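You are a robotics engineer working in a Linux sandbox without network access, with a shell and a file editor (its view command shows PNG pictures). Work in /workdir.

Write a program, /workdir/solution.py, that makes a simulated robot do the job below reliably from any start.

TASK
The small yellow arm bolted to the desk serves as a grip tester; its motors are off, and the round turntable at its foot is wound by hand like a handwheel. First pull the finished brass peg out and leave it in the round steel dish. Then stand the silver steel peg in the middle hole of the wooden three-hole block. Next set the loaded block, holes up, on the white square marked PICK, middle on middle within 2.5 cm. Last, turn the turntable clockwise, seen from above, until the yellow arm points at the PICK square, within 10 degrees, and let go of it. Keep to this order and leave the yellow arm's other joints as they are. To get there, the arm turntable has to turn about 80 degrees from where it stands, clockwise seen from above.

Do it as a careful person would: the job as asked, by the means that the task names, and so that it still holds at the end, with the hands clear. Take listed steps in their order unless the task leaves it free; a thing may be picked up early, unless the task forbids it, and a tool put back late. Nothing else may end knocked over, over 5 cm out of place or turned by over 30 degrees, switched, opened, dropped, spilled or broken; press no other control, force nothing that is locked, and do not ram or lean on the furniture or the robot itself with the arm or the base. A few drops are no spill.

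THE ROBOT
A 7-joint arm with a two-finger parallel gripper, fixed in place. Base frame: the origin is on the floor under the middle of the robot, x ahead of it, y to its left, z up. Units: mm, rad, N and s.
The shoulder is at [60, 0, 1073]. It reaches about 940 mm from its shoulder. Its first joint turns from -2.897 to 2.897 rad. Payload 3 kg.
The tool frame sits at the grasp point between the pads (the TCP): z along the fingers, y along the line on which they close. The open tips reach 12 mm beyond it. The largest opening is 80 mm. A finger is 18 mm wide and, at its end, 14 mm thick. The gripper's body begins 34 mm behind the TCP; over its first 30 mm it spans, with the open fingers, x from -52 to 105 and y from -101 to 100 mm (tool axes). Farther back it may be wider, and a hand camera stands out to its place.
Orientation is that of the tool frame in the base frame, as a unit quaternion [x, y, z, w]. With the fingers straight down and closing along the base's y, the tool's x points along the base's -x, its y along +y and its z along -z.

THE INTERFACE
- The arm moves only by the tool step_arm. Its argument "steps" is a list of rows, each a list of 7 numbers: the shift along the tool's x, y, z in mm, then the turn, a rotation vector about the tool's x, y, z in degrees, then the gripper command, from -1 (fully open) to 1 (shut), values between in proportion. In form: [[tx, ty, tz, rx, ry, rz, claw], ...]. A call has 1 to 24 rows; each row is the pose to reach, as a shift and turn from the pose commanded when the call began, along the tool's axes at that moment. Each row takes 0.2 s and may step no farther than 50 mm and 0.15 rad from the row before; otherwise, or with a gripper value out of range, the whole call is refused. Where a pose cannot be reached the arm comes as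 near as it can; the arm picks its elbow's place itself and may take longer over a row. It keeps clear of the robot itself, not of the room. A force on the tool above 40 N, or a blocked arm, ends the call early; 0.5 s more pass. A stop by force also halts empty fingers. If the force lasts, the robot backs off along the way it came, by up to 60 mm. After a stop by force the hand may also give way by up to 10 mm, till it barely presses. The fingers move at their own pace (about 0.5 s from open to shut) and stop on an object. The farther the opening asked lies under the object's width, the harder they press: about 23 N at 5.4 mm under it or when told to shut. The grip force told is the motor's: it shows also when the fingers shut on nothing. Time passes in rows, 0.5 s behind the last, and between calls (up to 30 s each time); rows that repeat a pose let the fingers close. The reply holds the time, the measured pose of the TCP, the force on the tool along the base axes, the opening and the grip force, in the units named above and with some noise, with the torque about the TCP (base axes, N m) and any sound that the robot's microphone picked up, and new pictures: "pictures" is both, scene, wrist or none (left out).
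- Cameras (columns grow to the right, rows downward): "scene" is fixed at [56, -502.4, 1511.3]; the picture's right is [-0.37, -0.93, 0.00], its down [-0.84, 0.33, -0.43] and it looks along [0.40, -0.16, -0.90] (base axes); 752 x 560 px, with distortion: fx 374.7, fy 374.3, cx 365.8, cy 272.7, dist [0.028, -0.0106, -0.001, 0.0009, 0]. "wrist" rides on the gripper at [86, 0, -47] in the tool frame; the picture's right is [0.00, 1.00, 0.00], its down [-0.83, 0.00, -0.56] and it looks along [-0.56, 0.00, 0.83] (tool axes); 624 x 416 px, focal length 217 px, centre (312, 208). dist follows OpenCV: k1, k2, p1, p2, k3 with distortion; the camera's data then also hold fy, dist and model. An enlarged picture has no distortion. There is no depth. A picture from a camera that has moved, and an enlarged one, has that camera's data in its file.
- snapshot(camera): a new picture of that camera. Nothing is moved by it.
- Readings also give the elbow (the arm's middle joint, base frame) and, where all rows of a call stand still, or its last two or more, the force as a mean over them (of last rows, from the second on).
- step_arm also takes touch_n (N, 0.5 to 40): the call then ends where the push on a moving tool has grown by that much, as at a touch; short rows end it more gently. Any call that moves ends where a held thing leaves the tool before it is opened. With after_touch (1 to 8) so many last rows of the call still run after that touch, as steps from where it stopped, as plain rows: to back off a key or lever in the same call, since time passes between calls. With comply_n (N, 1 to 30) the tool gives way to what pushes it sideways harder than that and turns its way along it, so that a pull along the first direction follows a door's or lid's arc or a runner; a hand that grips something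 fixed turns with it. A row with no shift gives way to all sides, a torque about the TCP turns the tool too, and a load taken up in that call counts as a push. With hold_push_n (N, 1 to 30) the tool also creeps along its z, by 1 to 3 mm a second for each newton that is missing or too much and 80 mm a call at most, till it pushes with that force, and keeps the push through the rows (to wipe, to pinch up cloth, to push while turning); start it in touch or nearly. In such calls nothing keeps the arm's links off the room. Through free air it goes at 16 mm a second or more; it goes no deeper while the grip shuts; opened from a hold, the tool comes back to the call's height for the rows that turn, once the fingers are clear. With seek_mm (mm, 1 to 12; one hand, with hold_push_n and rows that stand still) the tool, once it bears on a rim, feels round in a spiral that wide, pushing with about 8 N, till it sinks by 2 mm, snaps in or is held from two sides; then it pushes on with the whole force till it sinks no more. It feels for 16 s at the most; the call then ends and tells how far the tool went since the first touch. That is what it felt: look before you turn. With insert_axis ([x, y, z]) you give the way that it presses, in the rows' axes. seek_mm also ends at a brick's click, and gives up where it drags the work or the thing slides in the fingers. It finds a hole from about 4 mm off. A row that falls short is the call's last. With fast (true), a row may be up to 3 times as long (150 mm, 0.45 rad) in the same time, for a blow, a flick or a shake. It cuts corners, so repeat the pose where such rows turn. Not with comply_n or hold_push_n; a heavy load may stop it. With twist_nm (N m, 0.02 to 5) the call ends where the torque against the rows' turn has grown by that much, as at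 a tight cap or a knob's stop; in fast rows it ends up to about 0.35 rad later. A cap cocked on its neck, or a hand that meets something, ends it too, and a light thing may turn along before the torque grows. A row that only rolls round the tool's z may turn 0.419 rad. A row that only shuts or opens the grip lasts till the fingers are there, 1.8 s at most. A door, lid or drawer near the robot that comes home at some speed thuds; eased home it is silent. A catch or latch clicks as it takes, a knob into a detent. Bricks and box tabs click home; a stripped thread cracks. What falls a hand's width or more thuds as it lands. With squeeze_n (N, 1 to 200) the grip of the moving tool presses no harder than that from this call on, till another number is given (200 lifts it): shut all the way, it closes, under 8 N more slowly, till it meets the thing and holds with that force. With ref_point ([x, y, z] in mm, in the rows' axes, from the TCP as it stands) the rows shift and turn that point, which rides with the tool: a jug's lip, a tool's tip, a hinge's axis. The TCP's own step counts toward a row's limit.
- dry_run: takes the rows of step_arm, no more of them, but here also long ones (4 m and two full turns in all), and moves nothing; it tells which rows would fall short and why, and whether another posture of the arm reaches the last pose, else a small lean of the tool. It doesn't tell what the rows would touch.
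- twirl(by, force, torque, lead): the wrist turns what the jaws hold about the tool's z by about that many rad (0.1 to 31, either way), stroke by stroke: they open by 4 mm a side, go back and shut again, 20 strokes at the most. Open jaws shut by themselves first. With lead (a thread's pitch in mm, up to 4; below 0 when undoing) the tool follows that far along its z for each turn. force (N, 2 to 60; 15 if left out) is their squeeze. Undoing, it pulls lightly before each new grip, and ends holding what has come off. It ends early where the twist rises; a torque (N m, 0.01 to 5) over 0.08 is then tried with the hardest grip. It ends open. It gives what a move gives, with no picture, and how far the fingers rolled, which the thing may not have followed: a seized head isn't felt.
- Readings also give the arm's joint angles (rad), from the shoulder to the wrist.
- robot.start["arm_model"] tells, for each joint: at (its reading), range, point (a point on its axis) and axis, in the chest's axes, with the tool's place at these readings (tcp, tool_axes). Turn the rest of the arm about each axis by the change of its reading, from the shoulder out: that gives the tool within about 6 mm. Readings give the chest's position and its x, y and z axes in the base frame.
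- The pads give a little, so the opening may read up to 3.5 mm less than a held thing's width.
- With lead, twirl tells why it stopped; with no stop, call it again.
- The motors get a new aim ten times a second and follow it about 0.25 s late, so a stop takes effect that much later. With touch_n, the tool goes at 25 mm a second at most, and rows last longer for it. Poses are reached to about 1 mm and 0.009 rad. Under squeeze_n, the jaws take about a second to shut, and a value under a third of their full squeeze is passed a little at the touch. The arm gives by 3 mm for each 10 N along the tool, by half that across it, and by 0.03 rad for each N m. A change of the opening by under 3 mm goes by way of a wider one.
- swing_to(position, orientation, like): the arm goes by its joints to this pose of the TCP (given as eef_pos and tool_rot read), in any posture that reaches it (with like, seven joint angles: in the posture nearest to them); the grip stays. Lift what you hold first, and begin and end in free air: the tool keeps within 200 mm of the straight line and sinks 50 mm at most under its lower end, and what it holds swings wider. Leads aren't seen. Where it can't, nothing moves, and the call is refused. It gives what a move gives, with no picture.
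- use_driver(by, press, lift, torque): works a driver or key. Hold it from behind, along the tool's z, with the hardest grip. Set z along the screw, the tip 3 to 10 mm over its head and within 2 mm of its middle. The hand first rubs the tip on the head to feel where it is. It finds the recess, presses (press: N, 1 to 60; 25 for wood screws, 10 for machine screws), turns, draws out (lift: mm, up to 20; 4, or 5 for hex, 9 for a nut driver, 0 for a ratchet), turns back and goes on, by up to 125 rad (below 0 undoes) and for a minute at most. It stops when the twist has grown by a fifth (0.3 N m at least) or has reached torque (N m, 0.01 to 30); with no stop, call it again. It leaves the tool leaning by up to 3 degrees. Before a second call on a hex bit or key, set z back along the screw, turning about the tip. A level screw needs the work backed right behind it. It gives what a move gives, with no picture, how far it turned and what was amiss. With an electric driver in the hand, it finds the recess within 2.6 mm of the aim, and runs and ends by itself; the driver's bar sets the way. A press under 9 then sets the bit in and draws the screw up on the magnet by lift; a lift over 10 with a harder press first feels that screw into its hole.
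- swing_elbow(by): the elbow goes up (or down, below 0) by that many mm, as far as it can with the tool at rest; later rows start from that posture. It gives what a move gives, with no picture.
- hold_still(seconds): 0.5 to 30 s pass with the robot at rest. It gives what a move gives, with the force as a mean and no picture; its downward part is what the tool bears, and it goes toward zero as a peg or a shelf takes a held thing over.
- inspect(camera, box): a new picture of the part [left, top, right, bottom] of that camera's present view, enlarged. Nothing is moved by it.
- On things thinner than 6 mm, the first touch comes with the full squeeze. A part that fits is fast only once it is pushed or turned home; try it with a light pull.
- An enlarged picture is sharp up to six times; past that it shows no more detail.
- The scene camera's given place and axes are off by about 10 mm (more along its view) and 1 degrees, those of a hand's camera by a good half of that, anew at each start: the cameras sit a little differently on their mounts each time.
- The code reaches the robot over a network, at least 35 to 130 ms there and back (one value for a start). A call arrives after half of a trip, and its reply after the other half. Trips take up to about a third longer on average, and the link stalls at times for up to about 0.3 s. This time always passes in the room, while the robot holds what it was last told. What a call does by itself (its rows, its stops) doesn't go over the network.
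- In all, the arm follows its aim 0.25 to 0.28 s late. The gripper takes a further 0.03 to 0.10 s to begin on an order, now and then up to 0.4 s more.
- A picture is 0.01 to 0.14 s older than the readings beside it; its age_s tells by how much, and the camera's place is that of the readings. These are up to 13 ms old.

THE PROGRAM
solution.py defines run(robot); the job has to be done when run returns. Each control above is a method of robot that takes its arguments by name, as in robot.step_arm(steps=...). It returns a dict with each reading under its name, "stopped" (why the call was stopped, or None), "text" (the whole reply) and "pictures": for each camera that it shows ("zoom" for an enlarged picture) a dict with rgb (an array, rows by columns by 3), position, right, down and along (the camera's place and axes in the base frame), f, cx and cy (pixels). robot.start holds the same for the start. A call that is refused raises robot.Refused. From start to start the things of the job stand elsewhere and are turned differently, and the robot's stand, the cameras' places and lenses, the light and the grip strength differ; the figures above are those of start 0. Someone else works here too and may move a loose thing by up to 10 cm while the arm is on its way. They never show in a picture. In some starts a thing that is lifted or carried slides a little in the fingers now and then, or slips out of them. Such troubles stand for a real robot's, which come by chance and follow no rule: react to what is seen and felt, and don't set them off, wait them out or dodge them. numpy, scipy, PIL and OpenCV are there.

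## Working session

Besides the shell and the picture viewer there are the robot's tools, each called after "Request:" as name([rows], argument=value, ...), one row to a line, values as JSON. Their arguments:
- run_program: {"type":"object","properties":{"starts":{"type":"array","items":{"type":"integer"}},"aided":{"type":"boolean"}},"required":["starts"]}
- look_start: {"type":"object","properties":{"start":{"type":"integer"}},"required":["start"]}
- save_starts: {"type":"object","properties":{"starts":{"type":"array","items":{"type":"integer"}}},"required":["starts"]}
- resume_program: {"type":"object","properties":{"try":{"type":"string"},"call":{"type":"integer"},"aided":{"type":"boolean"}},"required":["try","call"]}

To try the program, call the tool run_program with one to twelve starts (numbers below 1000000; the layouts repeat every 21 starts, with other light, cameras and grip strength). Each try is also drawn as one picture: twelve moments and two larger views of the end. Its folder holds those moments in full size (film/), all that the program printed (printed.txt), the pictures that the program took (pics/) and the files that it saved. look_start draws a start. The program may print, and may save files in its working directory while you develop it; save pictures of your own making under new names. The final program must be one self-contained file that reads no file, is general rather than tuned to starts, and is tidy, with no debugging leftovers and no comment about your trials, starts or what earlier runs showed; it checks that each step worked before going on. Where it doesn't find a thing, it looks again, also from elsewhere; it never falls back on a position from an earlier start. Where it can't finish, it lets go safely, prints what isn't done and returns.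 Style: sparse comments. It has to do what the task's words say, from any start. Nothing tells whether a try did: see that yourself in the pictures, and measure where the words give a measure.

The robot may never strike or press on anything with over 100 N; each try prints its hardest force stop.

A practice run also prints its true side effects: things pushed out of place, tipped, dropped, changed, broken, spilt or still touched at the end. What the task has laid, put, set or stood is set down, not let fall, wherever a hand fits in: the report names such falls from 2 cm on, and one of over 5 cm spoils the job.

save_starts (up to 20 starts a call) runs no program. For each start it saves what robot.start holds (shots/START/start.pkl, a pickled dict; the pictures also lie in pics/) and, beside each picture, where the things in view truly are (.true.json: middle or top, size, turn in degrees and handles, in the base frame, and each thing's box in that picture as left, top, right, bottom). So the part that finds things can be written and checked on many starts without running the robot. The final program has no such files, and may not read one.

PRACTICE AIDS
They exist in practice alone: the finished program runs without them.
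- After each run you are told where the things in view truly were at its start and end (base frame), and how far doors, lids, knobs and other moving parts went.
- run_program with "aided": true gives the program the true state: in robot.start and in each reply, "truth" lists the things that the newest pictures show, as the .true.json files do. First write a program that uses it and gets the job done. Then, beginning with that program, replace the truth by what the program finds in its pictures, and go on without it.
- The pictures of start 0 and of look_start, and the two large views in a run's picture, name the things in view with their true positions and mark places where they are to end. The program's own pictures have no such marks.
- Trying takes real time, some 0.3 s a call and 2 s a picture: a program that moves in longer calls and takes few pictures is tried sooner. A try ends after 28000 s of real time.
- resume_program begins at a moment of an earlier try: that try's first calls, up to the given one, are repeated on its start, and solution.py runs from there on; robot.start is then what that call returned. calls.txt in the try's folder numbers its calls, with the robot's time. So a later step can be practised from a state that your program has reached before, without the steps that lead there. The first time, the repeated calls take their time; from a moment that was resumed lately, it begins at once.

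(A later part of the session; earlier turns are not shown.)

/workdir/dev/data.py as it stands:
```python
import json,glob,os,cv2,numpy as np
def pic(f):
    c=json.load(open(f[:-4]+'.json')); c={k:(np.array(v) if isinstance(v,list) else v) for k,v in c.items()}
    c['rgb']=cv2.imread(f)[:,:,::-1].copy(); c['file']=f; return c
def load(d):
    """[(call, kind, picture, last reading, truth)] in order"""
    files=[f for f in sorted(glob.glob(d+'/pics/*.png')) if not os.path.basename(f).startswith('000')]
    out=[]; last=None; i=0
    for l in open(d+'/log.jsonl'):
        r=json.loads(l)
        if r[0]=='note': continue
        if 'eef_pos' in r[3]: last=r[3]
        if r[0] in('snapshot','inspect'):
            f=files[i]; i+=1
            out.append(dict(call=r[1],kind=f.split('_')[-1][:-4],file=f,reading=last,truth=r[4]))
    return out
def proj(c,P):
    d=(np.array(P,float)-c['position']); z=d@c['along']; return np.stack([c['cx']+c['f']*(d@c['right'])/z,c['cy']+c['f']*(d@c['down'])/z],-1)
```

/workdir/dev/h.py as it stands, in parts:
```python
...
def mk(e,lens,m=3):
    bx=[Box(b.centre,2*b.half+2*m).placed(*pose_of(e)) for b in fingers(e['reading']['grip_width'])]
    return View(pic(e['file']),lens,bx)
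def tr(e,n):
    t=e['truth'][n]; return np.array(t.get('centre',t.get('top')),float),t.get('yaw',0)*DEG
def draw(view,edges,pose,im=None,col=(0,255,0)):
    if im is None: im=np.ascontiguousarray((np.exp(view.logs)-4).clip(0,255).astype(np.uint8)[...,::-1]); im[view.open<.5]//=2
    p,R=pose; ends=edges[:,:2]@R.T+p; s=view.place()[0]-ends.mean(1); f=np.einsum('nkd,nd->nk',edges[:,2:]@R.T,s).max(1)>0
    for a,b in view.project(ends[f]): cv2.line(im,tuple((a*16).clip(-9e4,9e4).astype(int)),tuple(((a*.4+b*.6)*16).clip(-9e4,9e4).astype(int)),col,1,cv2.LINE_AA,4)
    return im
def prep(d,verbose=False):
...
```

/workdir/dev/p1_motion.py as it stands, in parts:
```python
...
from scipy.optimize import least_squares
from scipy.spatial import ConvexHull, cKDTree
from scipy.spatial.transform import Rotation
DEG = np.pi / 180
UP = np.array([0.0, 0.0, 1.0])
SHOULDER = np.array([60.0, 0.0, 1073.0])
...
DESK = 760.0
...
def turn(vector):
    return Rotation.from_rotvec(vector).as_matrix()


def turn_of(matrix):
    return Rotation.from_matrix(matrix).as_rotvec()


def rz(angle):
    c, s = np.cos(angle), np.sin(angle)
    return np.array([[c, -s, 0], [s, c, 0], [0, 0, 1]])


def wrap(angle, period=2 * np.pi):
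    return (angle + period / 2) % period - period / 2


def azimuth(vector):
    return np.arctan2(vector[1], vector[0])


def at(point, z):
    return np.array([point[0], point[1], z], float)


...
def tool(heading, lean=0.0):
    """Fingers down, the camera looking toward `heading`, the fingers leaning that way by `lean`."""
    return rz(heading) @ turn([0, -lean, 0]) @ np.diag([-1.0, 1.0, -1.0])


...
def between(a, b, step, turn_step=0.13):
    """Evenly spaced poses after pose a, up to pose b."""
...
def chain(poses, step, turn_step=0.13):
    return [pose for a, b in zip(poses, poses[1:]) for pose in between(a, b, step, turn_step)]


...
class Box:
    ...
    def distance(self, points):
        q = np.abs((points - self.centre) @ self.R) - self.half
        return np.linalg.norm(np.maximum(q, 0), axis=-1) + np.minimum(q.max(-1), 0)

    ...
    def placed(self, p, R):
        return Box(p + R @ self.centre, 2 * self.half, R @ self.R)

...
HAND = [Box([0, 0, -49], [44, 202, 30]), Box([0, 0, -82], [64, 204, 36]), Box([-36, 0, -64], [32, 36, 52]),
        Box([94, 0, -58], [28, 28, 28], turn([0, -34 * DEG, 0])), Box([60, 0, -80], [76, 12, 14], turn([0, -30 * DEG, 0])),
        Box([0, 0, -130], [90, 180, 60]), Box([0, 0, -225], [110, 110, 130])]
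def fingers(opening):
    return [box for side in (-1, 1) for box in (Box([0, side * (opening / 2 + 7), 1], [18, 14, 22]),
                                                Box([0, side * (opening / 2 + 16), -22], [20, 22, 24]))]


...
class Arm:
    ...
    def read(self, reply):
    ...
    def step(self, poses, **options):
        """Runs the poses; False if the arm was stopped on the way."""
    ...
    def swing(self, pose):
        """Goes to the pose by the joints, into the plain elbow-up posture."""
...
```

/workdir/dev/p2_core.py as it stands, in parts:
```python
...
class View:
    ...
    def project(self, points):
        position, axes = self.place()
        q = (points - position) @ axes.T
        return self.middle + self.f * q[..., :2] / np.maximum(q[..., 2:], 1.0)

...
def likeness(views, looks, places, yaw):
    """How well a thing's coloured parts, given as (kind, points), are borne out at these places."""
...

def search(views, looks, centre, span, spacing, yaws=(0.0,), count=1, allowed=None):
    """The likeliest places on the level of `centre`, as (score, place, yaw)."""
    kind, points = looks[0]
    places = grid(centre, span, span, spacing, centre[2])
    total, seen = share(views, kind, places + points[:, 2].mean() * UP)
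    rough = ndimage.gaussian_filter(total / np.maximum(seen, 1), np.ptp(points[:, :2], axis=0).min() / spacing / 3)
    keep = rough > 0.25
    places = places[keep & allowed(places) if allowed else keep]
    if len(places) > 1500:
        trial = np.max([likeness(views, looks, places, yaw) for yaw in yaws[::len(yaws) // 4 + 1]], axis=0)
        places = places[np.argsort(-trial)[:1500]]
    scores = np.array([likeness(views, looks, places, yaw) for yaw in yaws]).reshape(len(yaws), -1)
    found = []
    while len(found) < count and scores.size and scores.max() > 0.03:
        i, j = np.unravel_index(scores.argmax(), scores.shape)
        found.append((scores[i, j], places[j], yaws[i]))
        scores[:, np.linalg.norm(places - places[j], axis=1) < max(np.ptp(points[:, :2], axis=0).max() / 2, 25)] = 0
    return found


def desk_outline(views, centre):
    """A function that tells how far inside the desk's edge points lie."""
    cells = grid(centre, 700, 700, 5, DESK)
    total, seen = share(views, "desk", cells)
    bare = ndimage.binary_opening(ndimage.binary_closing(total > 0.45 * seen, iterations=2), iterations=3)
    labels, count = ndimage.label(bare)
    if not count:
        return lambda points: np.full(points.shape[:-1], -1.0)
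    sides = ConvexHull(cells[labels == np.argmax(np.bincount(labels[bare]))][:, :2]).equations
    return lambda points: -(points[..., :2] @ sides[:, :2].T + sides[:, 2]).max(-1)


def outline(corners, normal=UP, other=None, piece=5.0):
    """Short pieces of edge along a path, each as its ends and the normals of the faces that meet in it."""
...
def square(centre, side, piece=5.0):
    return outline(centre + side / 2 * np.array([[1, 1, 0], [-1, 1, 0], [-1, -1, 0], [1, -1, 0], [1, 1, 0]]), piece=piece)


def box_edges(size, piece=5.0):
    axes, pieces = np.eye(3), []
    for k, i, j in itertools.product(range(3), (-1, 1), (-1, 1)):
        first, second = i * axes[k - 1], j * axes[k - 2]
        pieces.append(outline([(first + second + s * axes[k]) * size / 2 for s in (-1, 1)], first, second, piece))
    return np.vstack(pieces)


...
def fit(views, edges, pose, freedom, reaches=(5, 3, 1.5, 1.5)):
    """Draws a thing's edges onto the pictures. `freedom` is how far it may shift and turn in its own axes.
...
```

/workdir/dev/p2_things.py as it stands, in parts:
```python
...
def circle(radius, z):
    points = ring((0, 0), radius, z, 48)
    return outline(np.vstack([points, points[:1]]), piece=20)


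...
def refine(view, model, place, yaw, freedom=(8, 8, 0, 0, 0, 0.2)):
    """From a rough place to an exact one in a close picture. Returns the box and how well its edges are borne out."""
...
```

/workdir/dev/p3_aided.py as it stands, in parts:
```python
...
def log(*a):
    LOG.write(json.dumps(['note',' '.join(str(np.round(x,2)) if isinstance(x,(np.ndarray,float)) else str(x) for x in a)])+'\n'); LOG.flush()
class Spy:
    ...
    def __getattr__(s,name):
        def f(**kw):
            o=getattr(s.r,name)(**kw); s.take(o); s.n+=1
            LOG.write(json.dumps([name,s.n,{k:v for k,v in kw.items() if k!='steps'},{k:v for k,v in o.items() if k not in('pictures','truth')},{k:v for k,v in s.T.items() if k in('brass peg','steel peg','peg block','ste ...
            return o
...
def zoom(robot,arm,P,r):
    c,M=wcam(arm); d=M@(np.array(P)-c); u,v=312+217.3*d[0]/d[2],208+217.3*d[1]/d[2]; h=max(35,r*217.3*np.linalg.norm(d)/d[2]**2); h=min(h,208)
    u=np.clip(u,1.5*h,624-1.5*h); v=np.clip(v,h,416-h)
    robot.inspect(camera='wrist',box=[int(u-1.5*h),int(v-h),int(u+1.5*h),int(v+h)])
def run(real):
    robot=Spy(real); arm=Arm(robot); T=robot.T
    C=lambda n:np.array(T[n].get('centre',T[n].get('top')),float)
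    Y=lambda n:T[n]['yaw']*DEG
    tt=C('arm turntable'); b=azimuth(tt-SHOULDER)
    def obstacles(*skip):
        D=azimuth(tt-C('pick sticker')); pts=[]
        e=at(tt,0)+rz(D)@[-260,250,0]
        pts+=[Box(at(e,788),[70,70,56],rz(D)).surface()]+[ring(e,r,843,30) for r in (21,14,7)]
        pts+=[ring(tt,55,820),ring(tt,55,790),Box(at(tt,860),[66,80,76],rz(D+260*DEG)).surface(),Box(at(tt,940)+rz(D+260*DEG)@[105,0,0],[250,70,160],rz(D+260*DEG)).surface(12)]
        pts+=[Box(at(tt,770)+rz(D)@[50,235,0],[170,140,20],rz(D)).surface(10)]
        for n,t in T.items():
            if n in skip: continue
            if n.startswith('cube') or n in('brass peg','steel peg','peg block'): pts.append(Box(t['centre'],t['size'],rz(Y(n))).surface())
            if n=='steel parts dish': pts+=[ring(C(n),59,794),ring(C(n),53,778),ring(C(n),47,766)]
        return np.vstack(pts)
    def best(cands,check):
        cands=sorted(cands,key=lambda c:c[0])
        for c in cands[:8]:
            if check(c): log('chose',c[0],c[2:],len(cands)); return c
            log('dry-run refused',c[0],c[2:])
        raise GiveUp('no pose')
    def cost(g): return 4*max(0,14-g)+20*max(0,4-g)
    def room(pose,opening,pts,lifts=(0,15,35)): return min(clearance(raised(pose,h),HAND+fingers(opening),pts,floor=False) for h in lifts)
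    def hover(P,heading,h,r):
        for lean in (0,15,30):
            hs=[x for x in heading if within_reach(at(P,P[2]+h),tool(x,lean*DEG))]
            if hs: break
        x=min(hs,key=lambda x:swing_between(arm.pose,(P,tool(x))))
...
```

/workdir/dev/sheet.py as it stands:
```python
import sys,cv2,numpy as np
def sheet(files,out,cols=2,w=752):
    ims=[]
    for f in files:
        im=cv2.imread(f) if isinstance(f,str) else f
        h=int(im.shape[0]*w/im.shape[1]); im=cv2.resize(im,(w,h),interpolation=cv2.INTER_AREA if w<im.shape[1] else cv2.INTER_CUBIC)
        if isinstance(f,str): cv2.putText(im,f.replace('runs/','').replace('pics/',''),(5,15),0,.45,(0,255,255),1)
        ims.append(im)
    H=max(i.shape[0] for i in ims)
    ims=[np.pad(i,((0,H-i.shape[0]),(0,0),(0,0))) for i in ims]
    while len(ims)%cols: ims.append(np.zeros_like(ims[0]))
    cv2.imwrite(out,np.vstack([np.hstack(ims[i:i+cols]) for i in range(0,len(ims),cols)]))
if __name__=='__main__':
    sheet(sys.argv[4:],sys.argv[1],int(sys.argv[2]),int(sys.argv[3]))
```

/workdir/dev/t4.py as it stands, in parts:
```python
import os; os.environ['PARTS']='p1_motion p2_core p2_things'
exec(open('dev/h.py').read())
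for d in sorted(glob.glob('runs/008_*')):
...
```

View /workdir/dev/a.png

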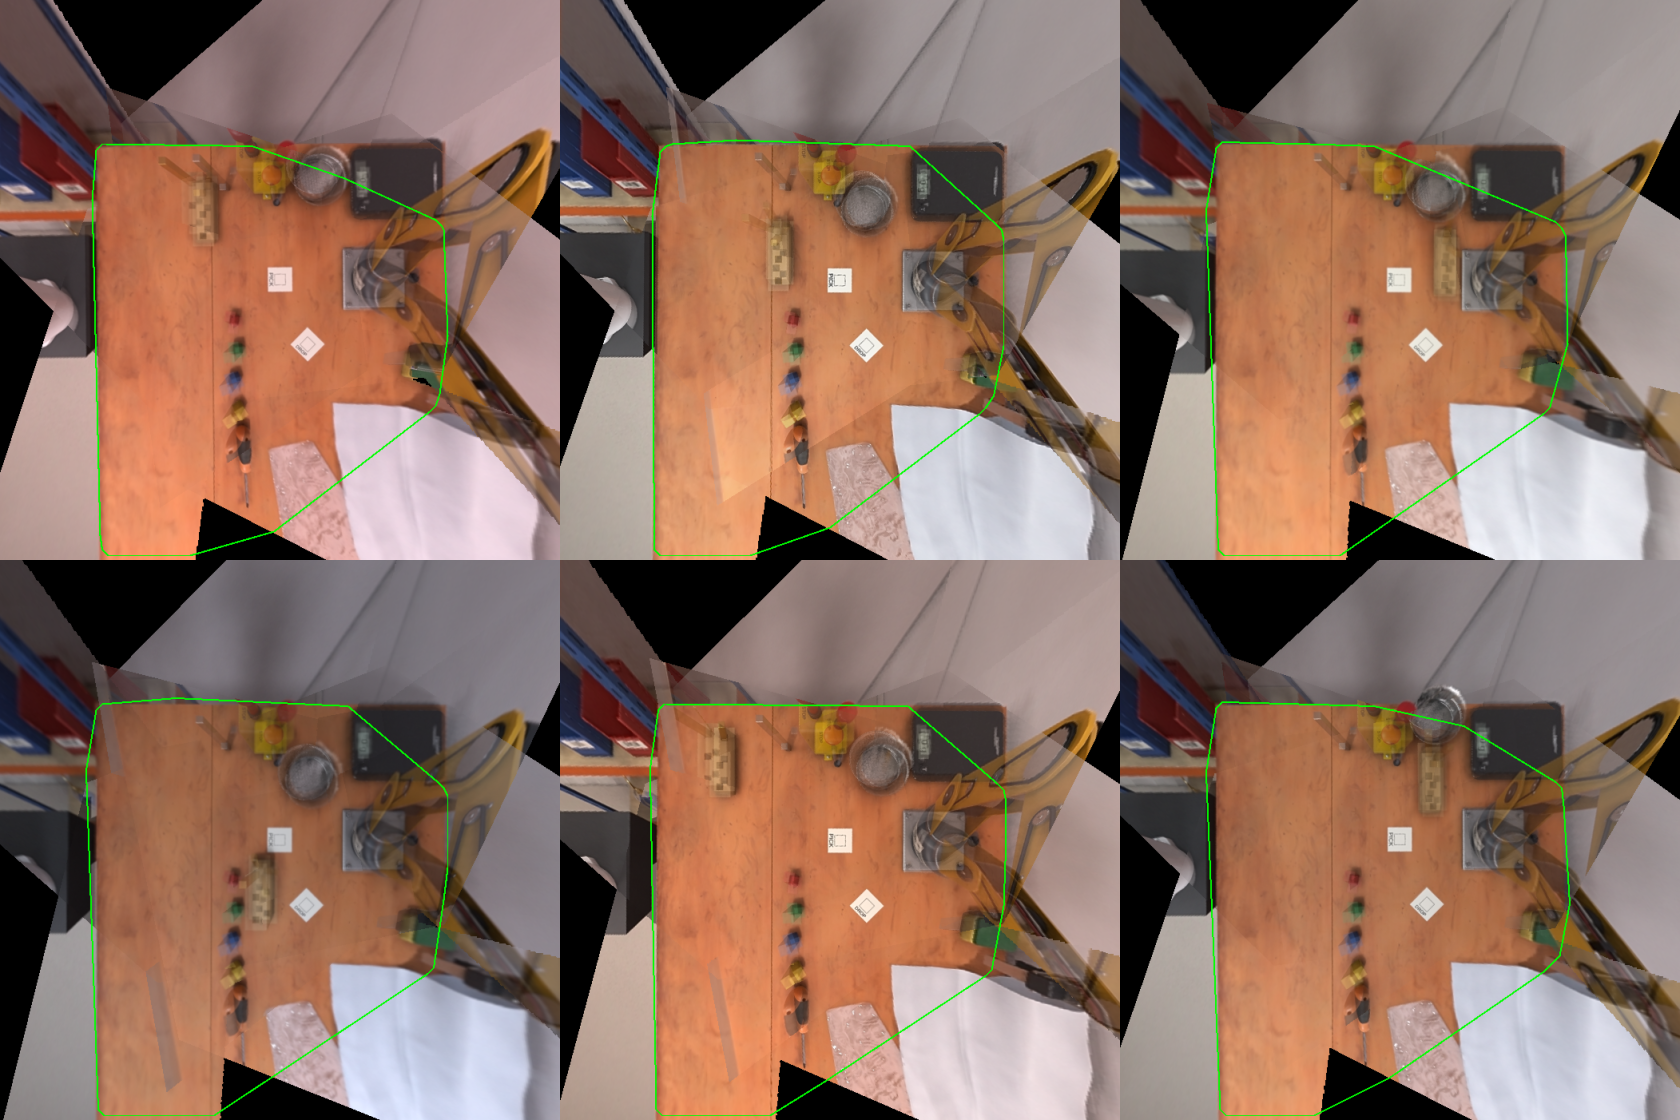

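```bash
cd /workdir && python3 - <<'E'
s=open('dev/p2_core.py').read()
s=s.replace('''    sides = ConvexHull(cells[labels == np.argmax(np.bincount(labels[bare]))][:, :2]).equations
    return lambda points: -(points[..., :2] @ sides[:, :2].T + sides[:, 2]).max(-1)
''','''    middle, size, angle = cv2.minAreaRect(cells[labels == np.argmax(np.bincount(labels[bare]))][:, :2].astype(np.float32))
    return Box(at(middle, DESK), [size[0] + 20, size[1] + 20, 400], rz(angle * DEG))
''').replace('''    """A function that tells how far inside the desk's edge points lie."""''','''    """A box round the part of the desk that the pictures show."""''').replace("return lambda points: np.full(points.shape[:-1], -1.0)","return None").replace("count=1, allowed=None","count=1, within=None").replace("keep & allowed(places) if allowed else keep","keep & (within.distance(places) < 0) if within else keep")
open('dev/p2_core.py','w').write(s)
m=open('dev/p1_motion.py').read().replace("from scipy.spatial import ConvexHull, cKDTree","from scipy.spatial import cKDTree")
open('dev/p1_motion.py','w').write(m)
s=open('dev/h.py').read().replace("for b in fingers(e['reading']['grip_width'])]","for b in fingers(e['reading']['grip_width'])+HAND[:1]]")
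open('dev/h.py','w').write(s)
E
cat > dev/t5.py <<'E'
import os; os.environ['PARTS']='p1_motion p2_core p2_things'
exec(open('dev/h.py').read())
IM=[]
for d in sorted(glob.glob('runs/008_*')):
    L,lens,views=prep(d); Z=[e for e in L if e['kind']=='zoom']; print(d,len(Z))
    def show(tag,v,m,b,sup,P,y):
        print('  %-8s'%tag,b.centre-P,'%.1f'%(wrap(azimuth(b.R[:,1])-y,np.pi/2)/DEG),'%.2f'%sup)
        if d[-1] in '48': IM.append(draw(v,m.edges,(b.centre,b.R)))
    for tag,i,n,m in (('block',8,'peg block',BLOCKS),('dish',10,'steel parts dish',DISHES),('steel',11,'steel peg',PEGS['steel',False]),('steel2',12,'steel peg',PEGS['steel',False]),('brass',8,'brass peg',PEGS['brass',False])):
        e=Z[i]; v=mk(e,lens,2); P,y=tr(e,n); b,sup=refine(v,m,P+[3,-3,0],y+.03); show(tag,v,m,b,sup,P,y)
    V=[mk(Z[i],lens) for i in (3,5)]+views[1:]; P=at(tr(Z[3],'arm turntable')[0],764)
    for size in ([150,150,8],):
        pose,sup=fit(V,box_edges(np.array(size,float),10),(P+[3,3,0],np.eye(3)),(8,8,5,0,0,.1)); print('  plate',size,pose[0]-P,sup)
    if d[-1] in '48': IM.append(draw(V[1],PLATES.edges,pose))
sheet(IM,'dev/a.png',3,624)
E
python3 dev/t5.py
```

```text
runs/008_start1 17
  block    [-0.24  1.65  0.  ] 0.7 0.70
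  dish     [ 3. -3.  0.] 1.7 0.00
  steel    [0.21 0.02 0.  ] 1.1 1.00
  steel2   [-0.07  0.17  0.  ] 0.6 0.97
  brass    [-1.95  1.64  0.  ] -31.1 0.59
  plate [150, 150, 8] [2.69 5.32 0.63] 0.5796932578086853
runs/008_start2 17
  block    [-1.14 -1.52  0.  ] 0.0 0.67
  dish     [ 3. -3.  0.] 1.7 0.00
  steel    [-1.22  0.77  0.  ] 1.6 0.98
  steel2   [-0.77  1.48  0.  ] 1.1 0.93
  brass    [ 0.01 -2.52  0.  ] -12.7 0.58
  plate [150, 150, 8] [ 3.32 -2.13 -2.51] 0.5476657748222351
runs/008_start4 14
  block    [-1.96 -0.52  0.  ] -0.1 0.77
  dish     [ 3. -3.  0.] 1.7 0.00
  steel    [-1.09  0.46  0.  ] -0.6 0.99
  steel2   [-0.75  0.49  0.  ] -0.5 0.95
  brass    [-1.63 -0.52  0.  ] -11.2 0.62
  plate [150, 150, 8] [ 1.1  -0.85 -1.37] 0.6329125165939331
runs/008_start5 17
  block    [-0.61 -0.76  0.  ] -0.1 0.73
  dish     [ 3. -3.  0.] 1.7 0.00
  steel    [-0.94 -0.22  0.  ] -1.2 1.00
  steel2   [-0.4  -0.54  0.  ] -2.3 0.92
  brass    [-0.81 -0.31  0.  ] -8.2 0.62
  plate [150, 150, 8] [ 1.06 -0.37  3.54] 0.6279069781303406
runs/008_start7 17
  block    [-0.12 -1.7   0.  ] -0.0 0.72
  dish     [ 3. -3.  0.] 1.7 0.00
  steel    [-0.06 -2.48  0.  ] 8.8 0.85
  steel2   [ 0.68 -1.39  0.  ] -0.9 0.98
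  brass    [-0.45 -0.76  0.  ] -2.4 0.72
  plate [150, 150, 8] [ 2.68 -0.89  0.93] 0.5004442930221558
runs/008_start8 17
  block    [-0.69  1.65  0.  ] 0.3 0.75
  dish     [-0.84  0.57  0.  ] -2.1 0.71
  steel    [0.85 0.78 0.  ] 0.1 0.99
  steel2   [0.89 0.72 0.  ] 0.4 0.97
  brass    [-0.11  2.05  0.  ] -2.4 0.54
  plate [150, 150, 8] [ 3.07  2.48 -2.93] 0.509588897228241
```

View /workdir/dev/a.png

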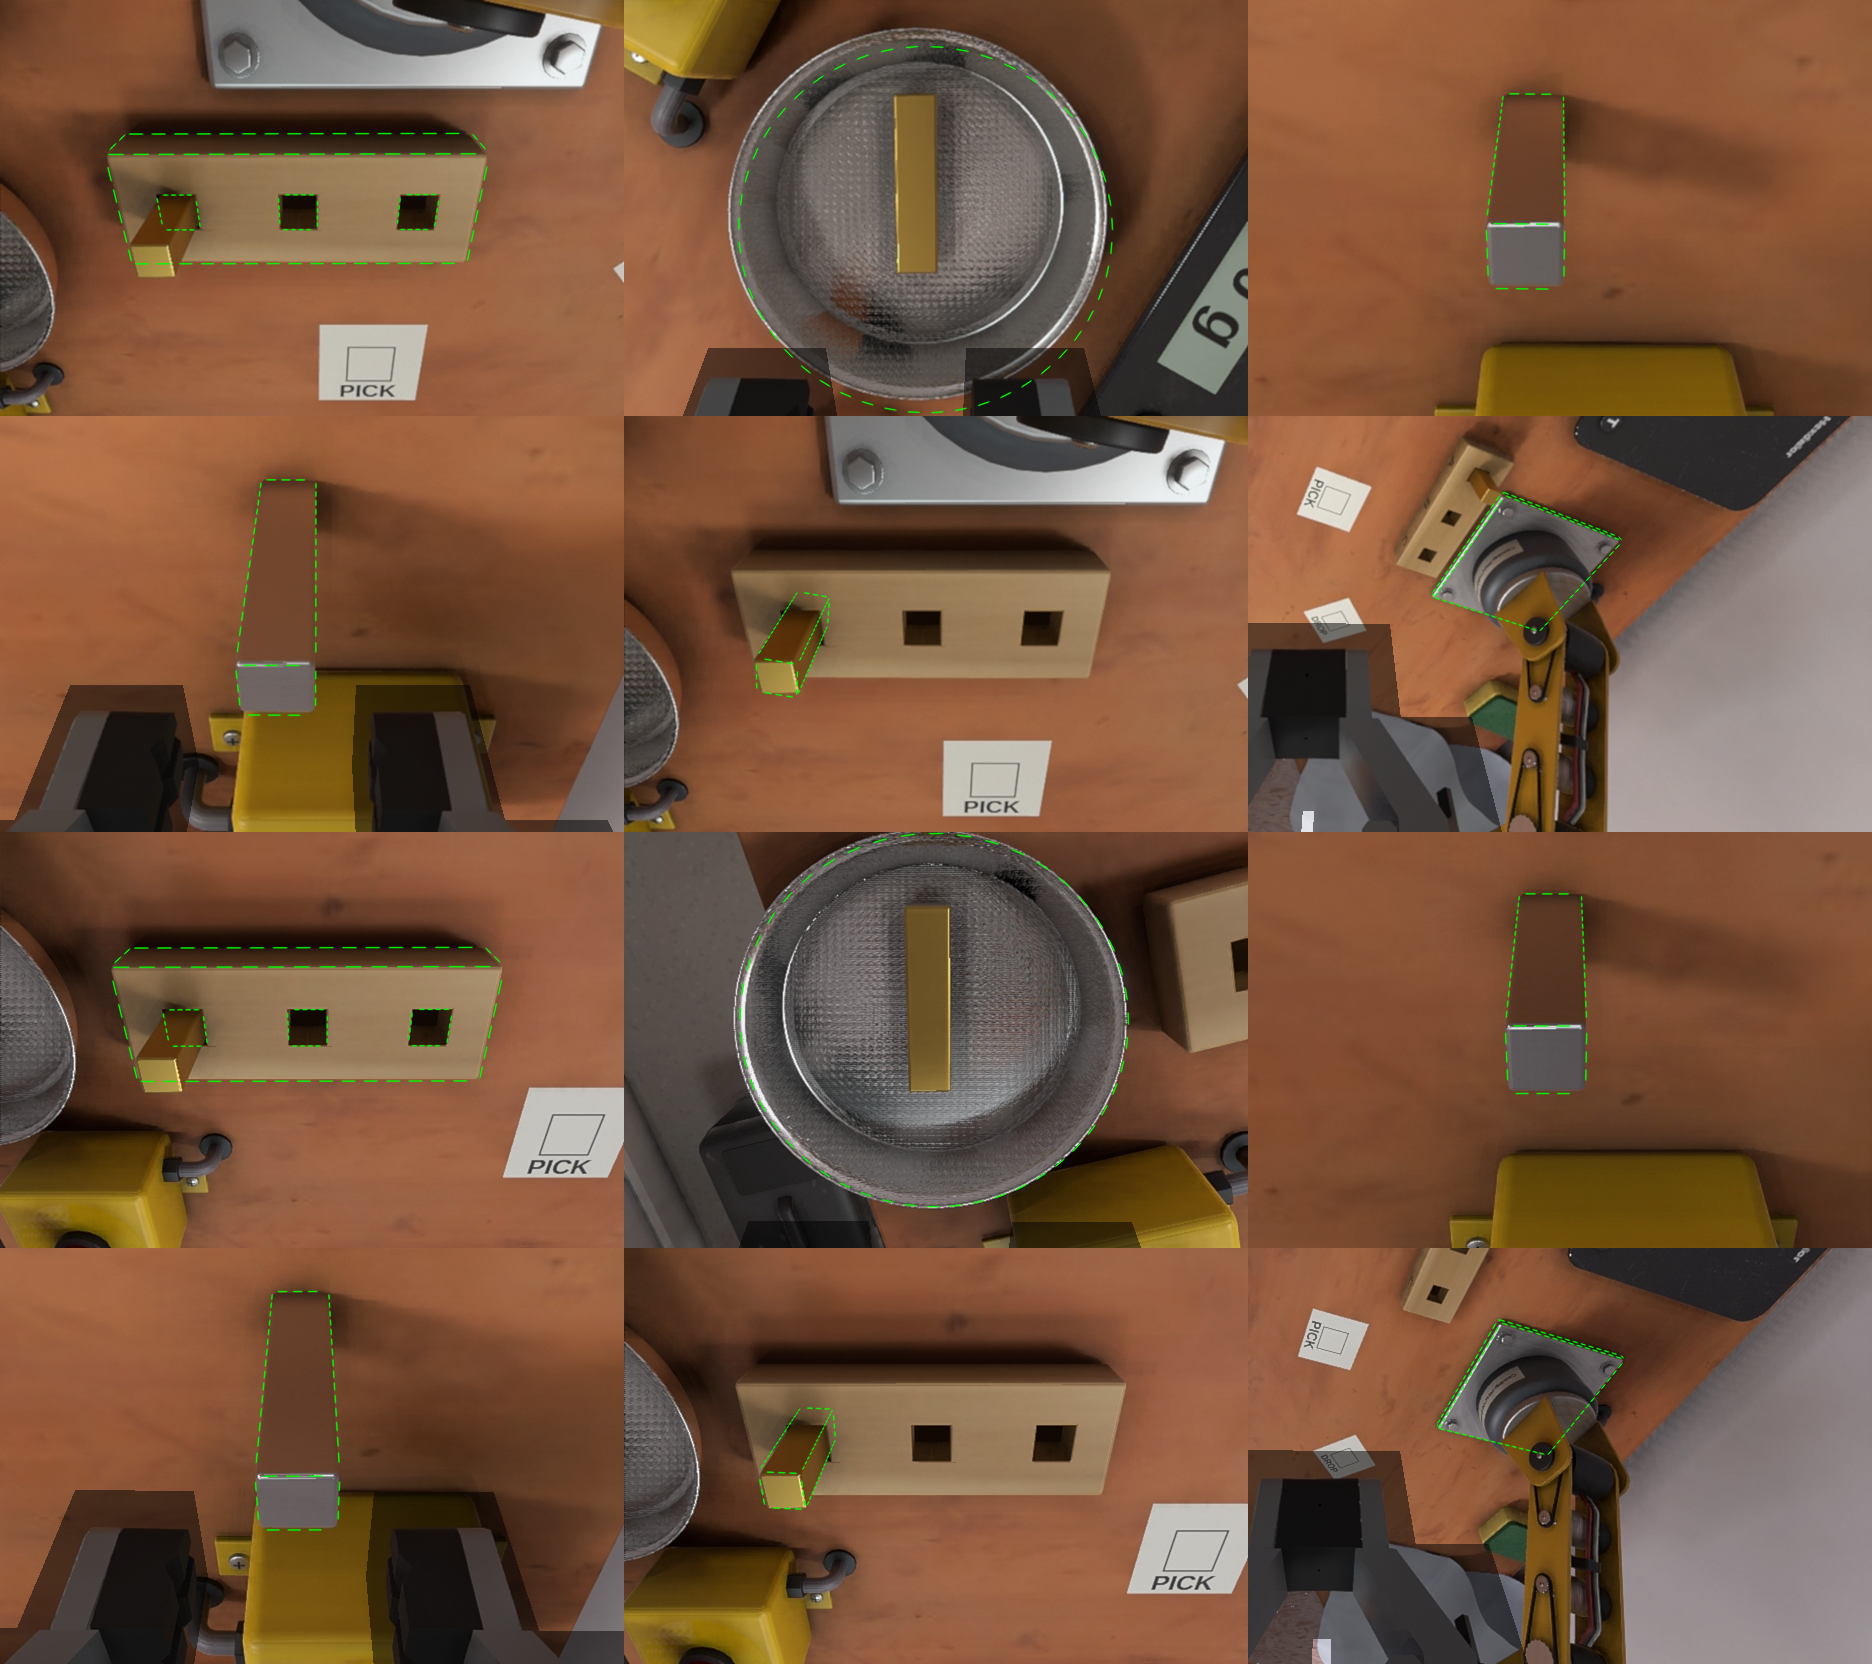

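```bash
cd /workdir && cat > dev/t6.py <<'E'
import os; os.environ['PARTS']='p1_motion p2_core p2_things'
exec(open('dev/h.py').read())
IM=[]
for d in ['runs/008_start2','runs/008_start8']:
    L,lens,views=prep(d); Z=[e for e in L if e['kind']=='zoom']; W=[e for e in L if e['kind']=='wrist']
    for e in (Z[-1],W[-1],W[-2]):
        v=mk(e,lens,2); tt=at(tr(e,'arm turntable')[0],0); th=e['truth']['arm turntable']['now']; A=rz((180+th)*DEG); print(e['file'],th)
        im=draw(v,square(np.array([0,0,768.]),150),(tt,np.eye(3)))
        for r,z in ((55,768),(55,816),(45,828)): draw(v,circle(r,z),(tt,np.eye(3)),im,(255,255,0))
        for b in (-36,36): draw(v,outline(np.array([[-32,b,828],[32,b,828],[28,b,890],[-28,b,890],[-32,b,828.]]),np.array([0,np.sign(b),0.])),(tt,A),im,(255,0,255))
        for b in (-30,30): draw(v,outline(np.array([[0,b,875],[86,b,998],[216,b,998.]]),np.array([0,1,0.]),np.array([0,-1,0.])),(tt,A),im,(0,0,255))
        IM.append(im)
sheet(IM,'dev/a.png',3,660)
E
python3 dev/t6.py
```

```text
runs/008_start2/pics/099_zoom.png 80.0
runs/008_start2/pics/133_wrist.png 2.2
runs/008_start2/pics/127_wrist.png 2.2
runs/008_start8/pics/105_zoom.png 80.0
runs/008_start8/pics/138_wrist.png 2.8
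runs/008_start8/pics/133_wrist.png 2.8
```

View /workdir/dev/a.png

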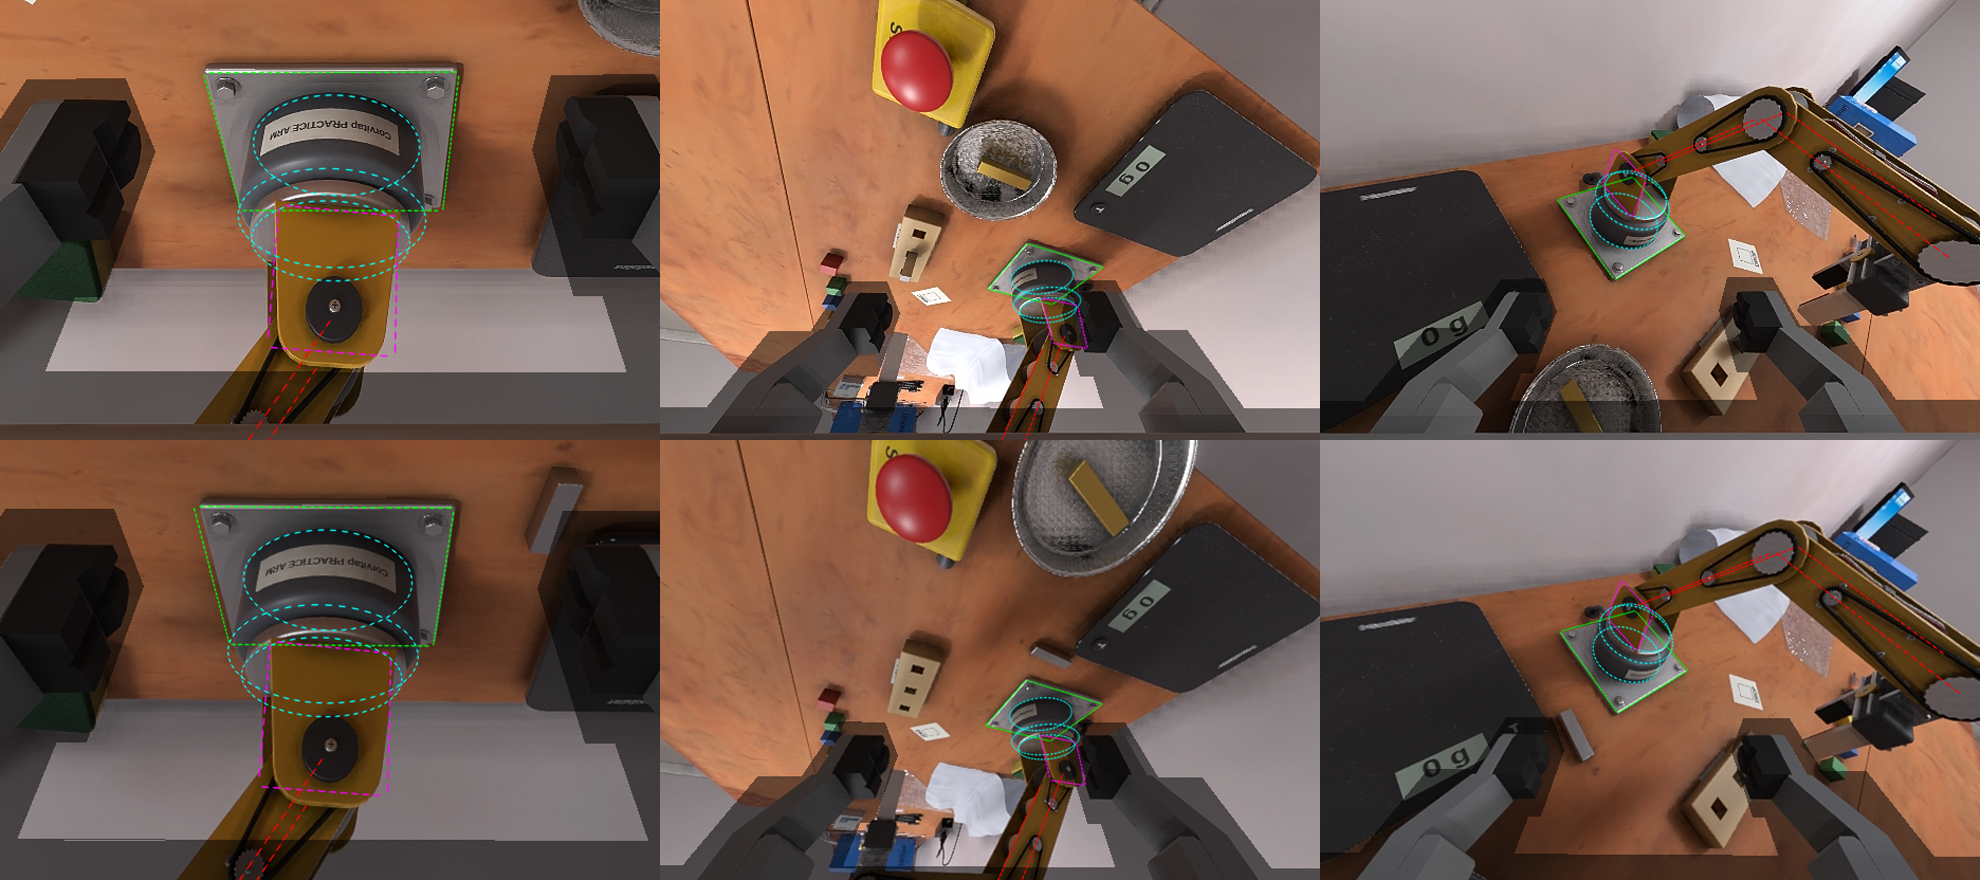

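```bash
cd /workdir && cat >> dev/p2_things.py <<'E'


def link(a, b, offsets, sides):
    """Points beside the line from a to b in the yellow arm's upright plane."""
    a, b = np.array(a, float), np.array(b, float)
    across = (b - a)[::-1] * [-1, 1] / np.linalg.norm(b - a)
    flat = [a + s * (b - a) + offset * across for s in np.linspace(0.15, 0.85, 12) for offset in offsets]
    return np.array([[x, side, z] for x, z in flat for side in sides])


JOINTS = [(0, 875), (86, 998), (216, 998)]
YELLOW_ARM = [("yellow", np.vstack([link(a, b, (-14, 0, 14), (-29, 29)) for a, b in zip(JOINTS, JOINTS[1:])])),
              ("not yellow", np.vstack([link(a, b, (-26, 26), (-36, 36)) for a, b in zip(JOINTS, JOINTS[1:])]))]


def arm_heading(views, axis):
    """Where the yellow arm points, and how well the pictures bear that out."""
    headings = np.arange(0, 360, 1.0) * DEG
    scores = np.array([likeness(views, YELLOW_ARM, at(axis, 0)[None], heading)[0] for heading in headings])
    scores = ndimage.gaussian_filter1d(scores, 1.5, mode="wrap")
    return headings[scores.argmax()], scores.max()
E
cat > dev/t7.py <<'E'
import os; os.environ['PARTS']='p1_motion p2_core p2_things'
exec(open('dev/h.py').read())
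for d in sorted(glob.glob('runs/008_*')):
    L,lens,views=prep(d); W=[e for e in L if e['kind']=='wrist']; tt=tr(W[2],'arm turntable')[0]; out=[]
    for V,th in [(views[1:],80),([views[1]],80),([views[2]],80),([views[3]],80)]+([([mk(e,lens)],W[-1]['truth']['arm turntable']['now']) for e in W[-2:]] if d[-1]!='4' else []):
        t=time.time(); h,s=arm_heading(V,tt); out.append('%.1f (%.2f)'%(h/DEG-180-th,s))
    print(d,out,round(time.time()-t,1))
E
python3 dev/t7.py
```

```text
runs/008_start1 ['1.0 (0.26)', '-11.0 (0.00)', '-101.0 (0.32)', '1.0 (0.38)', '-0.1 (0.45)', '-1.1 (0.09)'] 0.2
runs/008_start2 ['-46.0 (0.24)', '-10.0 (0.00)', '-101.0 (0.30)', '1.0 (0.34)', '0.8 (0.41)', '2.8 (0.05)'] 0.2
runs/008_start4 ['-19.0 (0.21)', '-8.0 (0.02)', '-108.0 (0.26)', '-19.0 (0.33)'] 0.2
runs/008_start5 ['-17.0 (0.26)', '-12.0 (0.01)', '-109.0 (0.28)', '1.0 (0.41)', '0.1 (0.42)', '2.1 (0.04)'] 0.2
runs/008_start7 ['-18.0 (0.25)', '-8.0 (0.02)', '-109.0 (0.31)', '2.0 (0.36)', '0.2 (0.47)', '2.2 (0.06)'] 0.2
runs/008_start8 ['-47.0 (0.25)', '-12.0 (0.01)', '-100.0 (0.33)', '-21.0 (0.33)', '-0.8 (0.45)', '0.2 (0.11)'] 0.2
```

```bash
cd /workdir && python3 - <<'E'
s=open('dev/p2_things.py').read()
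s=s[:s.index('def link(')]+'''def link(a, b, width, height):
    """A link of the yellow arm between two joints, given as (forward, up)."""
    a, b = np.array([a[0], 0, a[1]], float), np.array([b[0], 0, b[1]], float)
    return Box((a + b) / 2, [np.linalg.norm(b - a) + height * 0.7, width, height], turn([0, -azimuth((b - a)[::2]), 0]))


CHEEKS = Box([0, 0, 862], [62, 72, 68])
LINKS = [CHEEKS, link((0, 875), (86, 998), 62, 42), link((86, 998), (216, 998), 54, 36)]
CLAW = Box([218, 0, 945], [40, 75, 84])


def arm_heading(views, axis):
    """Where the yellow arm points, and the share of its outline that the pictures show in yellow."""
    evidence = [view.open * (view.map("yellow") - np.maximum(view.map("desk"), view.map("steel"))) for view in views]

    def cover(heading):
        total = area = 0.0
        for view, image in zip(views, evidence):
            mask = np.zeros(image.shape, np.uint8)
            for box in LINKS:
                corners = view.project(box.placed(at(axis, 0), rz(heading)).corners()).clip(-9999, 9999)
                cv2.fillConvexPoly(mask, cv2.convexHull((corners * 8).astype(np.int32)), 1, shift=3)
            total, area = total + image[mask > 0].sum(), area + view.open[mask > 0].sum()
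        return total, total / max(area, 1.0)

    heading = max(np.arange(0, 360, 4) * DEG, key=cover)
    heading = max(heading + np.arange(-4, 4.1, 0.5) * DEG, key=cover)
    return heading, cover(heading)[1]
'''
open('dev/p2_things.py','w').write(s)
E
python3 dev/t7.py
```

```text
runs/008_start1 ['2.5 (0.29)', '13.0 (0.06)', '-3.5 (0.26)', '2.5 (0.33)', '9.9 (0.06)', '19.4 (0.13)'] 0.2
runs/008_start2 ['1.5 (0.27)', '6.0 (0.34)', '-9.0 (0.21)', '1.5 (0.34)', '10.3 (0.08)', '12.8 (0.16)'] 0.1
runs/008_start4 ['1.0 (0.25)', '2.5 (0.32)', '-11.5 (0.21)', '1.0 (0.30)'] 0.1
runs/008_start5 ['2.5 (0.34)', '5.0 (0.43)', '-10.5 (0.23)', '2.5 (0.40)', '8.1 (0.01)', '14.6 (0.20)'] 0.1
runs/008_start7 ['2.0 (0.33)', '5.5 (0.38)', '-8.5 (0.28)', '2.0 (0.37)', '8.7 (0.12)', '10.2 (0.29)'] 0.2
runs/008_start8 ['2.0 (0.30)', '8.0 (0.29)', '-5.0 (0.28)', '2.0 (0.35)', '11.7 (0.15)', '11.2 (0.23)'] 0.1
```

```bash
cd /workdir && python3 - <<'E'
s=open('dev/p3_aided.py').read()
spy=s[:s.index('def run(real)')].replace("{k:v for k,v in kw.items() if k!='steps'}","{k:(v if k!='steps' else v[-1]) for k,v in kw.items()}")
open('dev/spy.py','w').write(spy)
open('dev/exp1.py','w').write(spy+'''
def run(real):
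    robot=Spy(real); arm=Arm(robot); T=robot.T
    C=lambda n:np.array(T[n].get('centre',T[n].get('top')),float)
    def view(P,h,d,sl):
        R=tool(h,(sl-34.2)*DEG); return P-d*(R@[-.562,0,.827])-R@[86,0,-47],R
    def go(*p,step=45): arm.step(chain([arm.aim,*p],step))
    b0=azimuth(arm.p-SHOULDER)
    arm.swing((at(SHOULDER+rz(b0)@[470,0,0],1130),tool(b0,-10*DEG))); robot.snapshot(camera='wrist')
    K=C('pick sticker'); b=azimuth(K-SHOULDER); tt=C('arm turntable')
    for h,d,sl in ((0,470,28),(-80,430,30),(90,400,32),(180,180,30),(90,180,30),(0,180,30)):
        go(view(K,b+h*DEG,d,sl)); robot.snapshot(camera='wrist'); zoom(robot,arm,K,50); log('view',arm.p-arm.aim[0],turn_of(arm.R@arm.aim[1].T)/DEG)
    D=azimuth(tt-K)
    go((at(K,930),tool(D))); zoom(robot,arm,at(tt,810),100)
    P=at(K,880)+rz(D)@[-60,0,0]; R=tool(D)
    go((P+20*UP,R)); log('hover',arm.p-arm.aim[0])
    for rep in range(3):
        for d in ([0,0,-15],[0,0,-3],[0,0,0],[0,1,0],[0,0,-3],[0,-2,0],[0,0,-3],[1.5,0,0],[0,0,-3],[-1.5,1,0],[0,0,-3],[0,0,-10],[0,0,40]):
            arm.step(between(arm.aim,(arm.aim[0]+d,R),5)); log(d,arm.p-arm.aim[0],turn_of(arm.R@arm.aim[1].T)/DEG,arm.joints*1000)
        R=tool(D+(rep+1)*np.pi/2); go((P+[10,20,20],R)); go((P+20*UP,R)); log('hover',arm.p-arm.aim[0])
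''')
E
cat dev/p1_motion.py dev/exp1.py > solution.py
```

```text
(no output)
```

Request:
run_program(starts=[4,29], aided=true)

```text
start 4: the program ran to its end; ended at 80 s after 70 calls; force stops 0; side effects: none; picture: runs/009_start4/film.png
truly, at the start (base frame, mm): brass peg middle [781.0, 220.0, 796.0], turned -90.0 degrees; steel parts dish middle [753.0, 340.0, 777.0], turned 179.0 degrees; steel peg middle [540.0, 360.0, 790.0], turned -90.0 degrees; peg hole b top [781.0, 170.0, 766.0], turned -90.0 degrees; peg block middle [781.0, 170.0, 773.0], turned -90.0 degrees; pick sticker top [670.0, 130.0, 760.0], turned -90.0 degrees; arm turntable middle [900.0, 130.0, 852.0], turned to 80.0 degrees (shut 0.0, open 90.0); emergency stop knob middle [640.0, 380.0, 836.0], slid to 0.0 (shut 0.0, open 7.0)
truly, at the end (base frame, mm): brass peg middle [781.0, 220.0, 796.0], turned -90.0 degrees; steel parts dish middle [753.0, 340.0, 777.0], turned 179.0 degrees; steel peg middle [540.0, 360.0, 790.0], turned -90.0 degrees; peg hole b top [781.0, 170.0, 766.0], turned -90.0 degrees; peg block middle [781.0, 170.0, 773.0], turned -90.0 degrees; pick sticker top [670.0, 130.0, 760.0], turned -90.0 degrees; arm turntable middle [900.0, 130.0, 852.0], turned to 80.0 degrees (shut 0.0, open 90.0); test cube middle [555.0, 30.0, 772.0], turned -99.0 degrees; test cube middle [563.0, -42.0, 772.0], turned -85.0 degrees; test cube middle [555.0, -114.0, 772.0], turned -71.0 degrees; upper arm link middle [891.0, 80.0, 948.0], turned to 35.0 degrees (shut 0.0, open 85.0); left gripper jaw middle [836.0, -78.0, 924.0], slid to 0.0 (shut 0.0, open 21.0); forearm link middle [872.0, -29.0, 998.0], turned to 55.0 degrees (shut 0.0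, open 120.0); bench scale tare button middle [864.0, 310.0, 779.0], slid to -0.0 (shut 0.0, open 2.0); arm wrist link middle [862.0, -83.0, 963.0], turned to 90.0 degrees (shut 0.0, open 90.0); test cube middle [563.0, -186.0, 772.0], turned -57.0 degrees
truly, parts that move: arm turntable turns from 0 (shut) to 90 (open) degrees: 80 at the start, 80 to 80 on the way, 80 at the end; emergency stop knob slides from 0 (shut) to 7 (open) mm: 0 at the start, 0 to 0 on the way, 0 at the end; forearm link turns from 0 (shut) to 120 (open) degrees: 55 at the start, 55 to 55 on the way, 55 at the end; upper arm link turns from 0 (shut) to 85 (open) degrees: 35 at the start, 35 to 35 on the way, 35 at the end; left gripper jaw slides from 0 (shut) to 21 (open) mm: 0 at the start, 0 to 0 on the way, 0 at the end; arm wrist link turns from 0 (shut) to 90 (open) degrees: 90 at the start, 90 to 90 on the way, 90 at the end; right gripper jaw slides from 0 (shut) to 21 (open) mm: 0 at the start, 0 to 0 on the way, 0 at the end; bench scale tare button slides from 0 (shut) to 2 (open) mm: -0 at the start, -0 to -0 on the way, -0 at the end

start 29: the program ran to its end; ended at 81 s after 70 calls; force stops 0; side effects: none; picture: runs/009_start29/film.png
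truly, at the start (base frame, mm): brass peg middle [744.0, 271.0, 796.0], turned -90.0 degrees; steel parts dish middle [748.0, 374.0, 777.0], turned 179.0 degrees; steel peg middle [540.0, 310.0, 790.0], turned -90.0 degrees; peg hole b top [744.0, 221.0, 766.0], turned -90.0 degrees; peg block middle [744.0, 221.0, 773.0], turned -90.0 degrees; pick sticker top [670.0, 80.0, 760.0], turned -90.0 degrees; arm turntable middle [900.0, 80.0, 852.0], turned to 80.0 degrees (shut 0.0, open 90.0)
truly, at the end (base frame, mm): brass peg middle [744.0, 271.0, 796.0], turned -90.0 degrees; steel parts dish middle [748.0, 374.0, 777.0], turned 179.0 degrees; steel peg middle [540.0, 310.0, 790.0], turned -90.0 degrees; peg hole b top [744.0, 221.0, 766.0], turned -90.0 degrees; peg block middle [744.0, 221.0, 773.0], turned -90.0 degrees; pick sticker top [670.0, 80.0, 760.0], turned -90.0 degrees; arm turntable middle [900.0, 80.0, 852.0], turned to 80.0 degrees (shut 0.0, open 90.0); test cube middle [555.0, -20.0, 772.0], turned -99.0 degrees; test cube middle [563.0, -92.0, 772.0], turned -85.0 degrees; emergency stop knob middle [640.0, 330.0, 836.0], slid to 0.0 (shut 0.0, open 7.0); test cube middle [555.0, -164.0, 772.0], turned -71.0 degrees; upper arm link middle [891.0, 30.0, 948.0], turned to 35.0 degrees (shut 0.0, open 85.0); left gripper jaw middle [836.0, -128.0, 924.0], slid to 0.0 (shut 0.0, open 21.0); forearm link middle [872.0, -79.0, 998.0], turned to 55.0 degrees (shut 0.0, open 120.0); bench scale tare button middle [864.0, 260.0, 779.0], slid to -0.0 (shut 0.0, open 2.0); arm wrist link middle [862.0, -133.0, 963.0], turned to 90.0 degrees (shut 0.0, open 90.0)
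truly, parts that move: arm turntable turns from 0 (shut) to 90 (open) degrees: 80 at the start, 80 to 80 on the way, 80 at the end; forearm link turns from 0 (shut) to 120 (open) degrees: 55 at the start, 55 to 55 on the way, 55 at the end; upper arm link turns from 0 (shut) to 85 (open) degrees: 35 at the start, 35 to 35 on the way, 35 at the end; left gripper jaw slides from 0 (shut) to 21 (open) mm: 0 at the start, 0 to 0 on the way, 0 at the end; emergency stop knob slides from 0 (shut) to 7 (open) mm: 0 at the start, 0 to 0 on the way, 0 at the end; arm wrist link turns from 0 (shut) to 90 (open) degrees: 90 at the start, 90 to 90 on the way, 90 at the end; bench scale tare button slides from 0 (shut) to 2 (open) mm: -0 at the start, -0 to -0 on the way, -0 at the end; right gripper jaw slides from 0 (shut) to 21 (open) mm: 0 at the start, 0 to 0 on the way, 0 at the end
```

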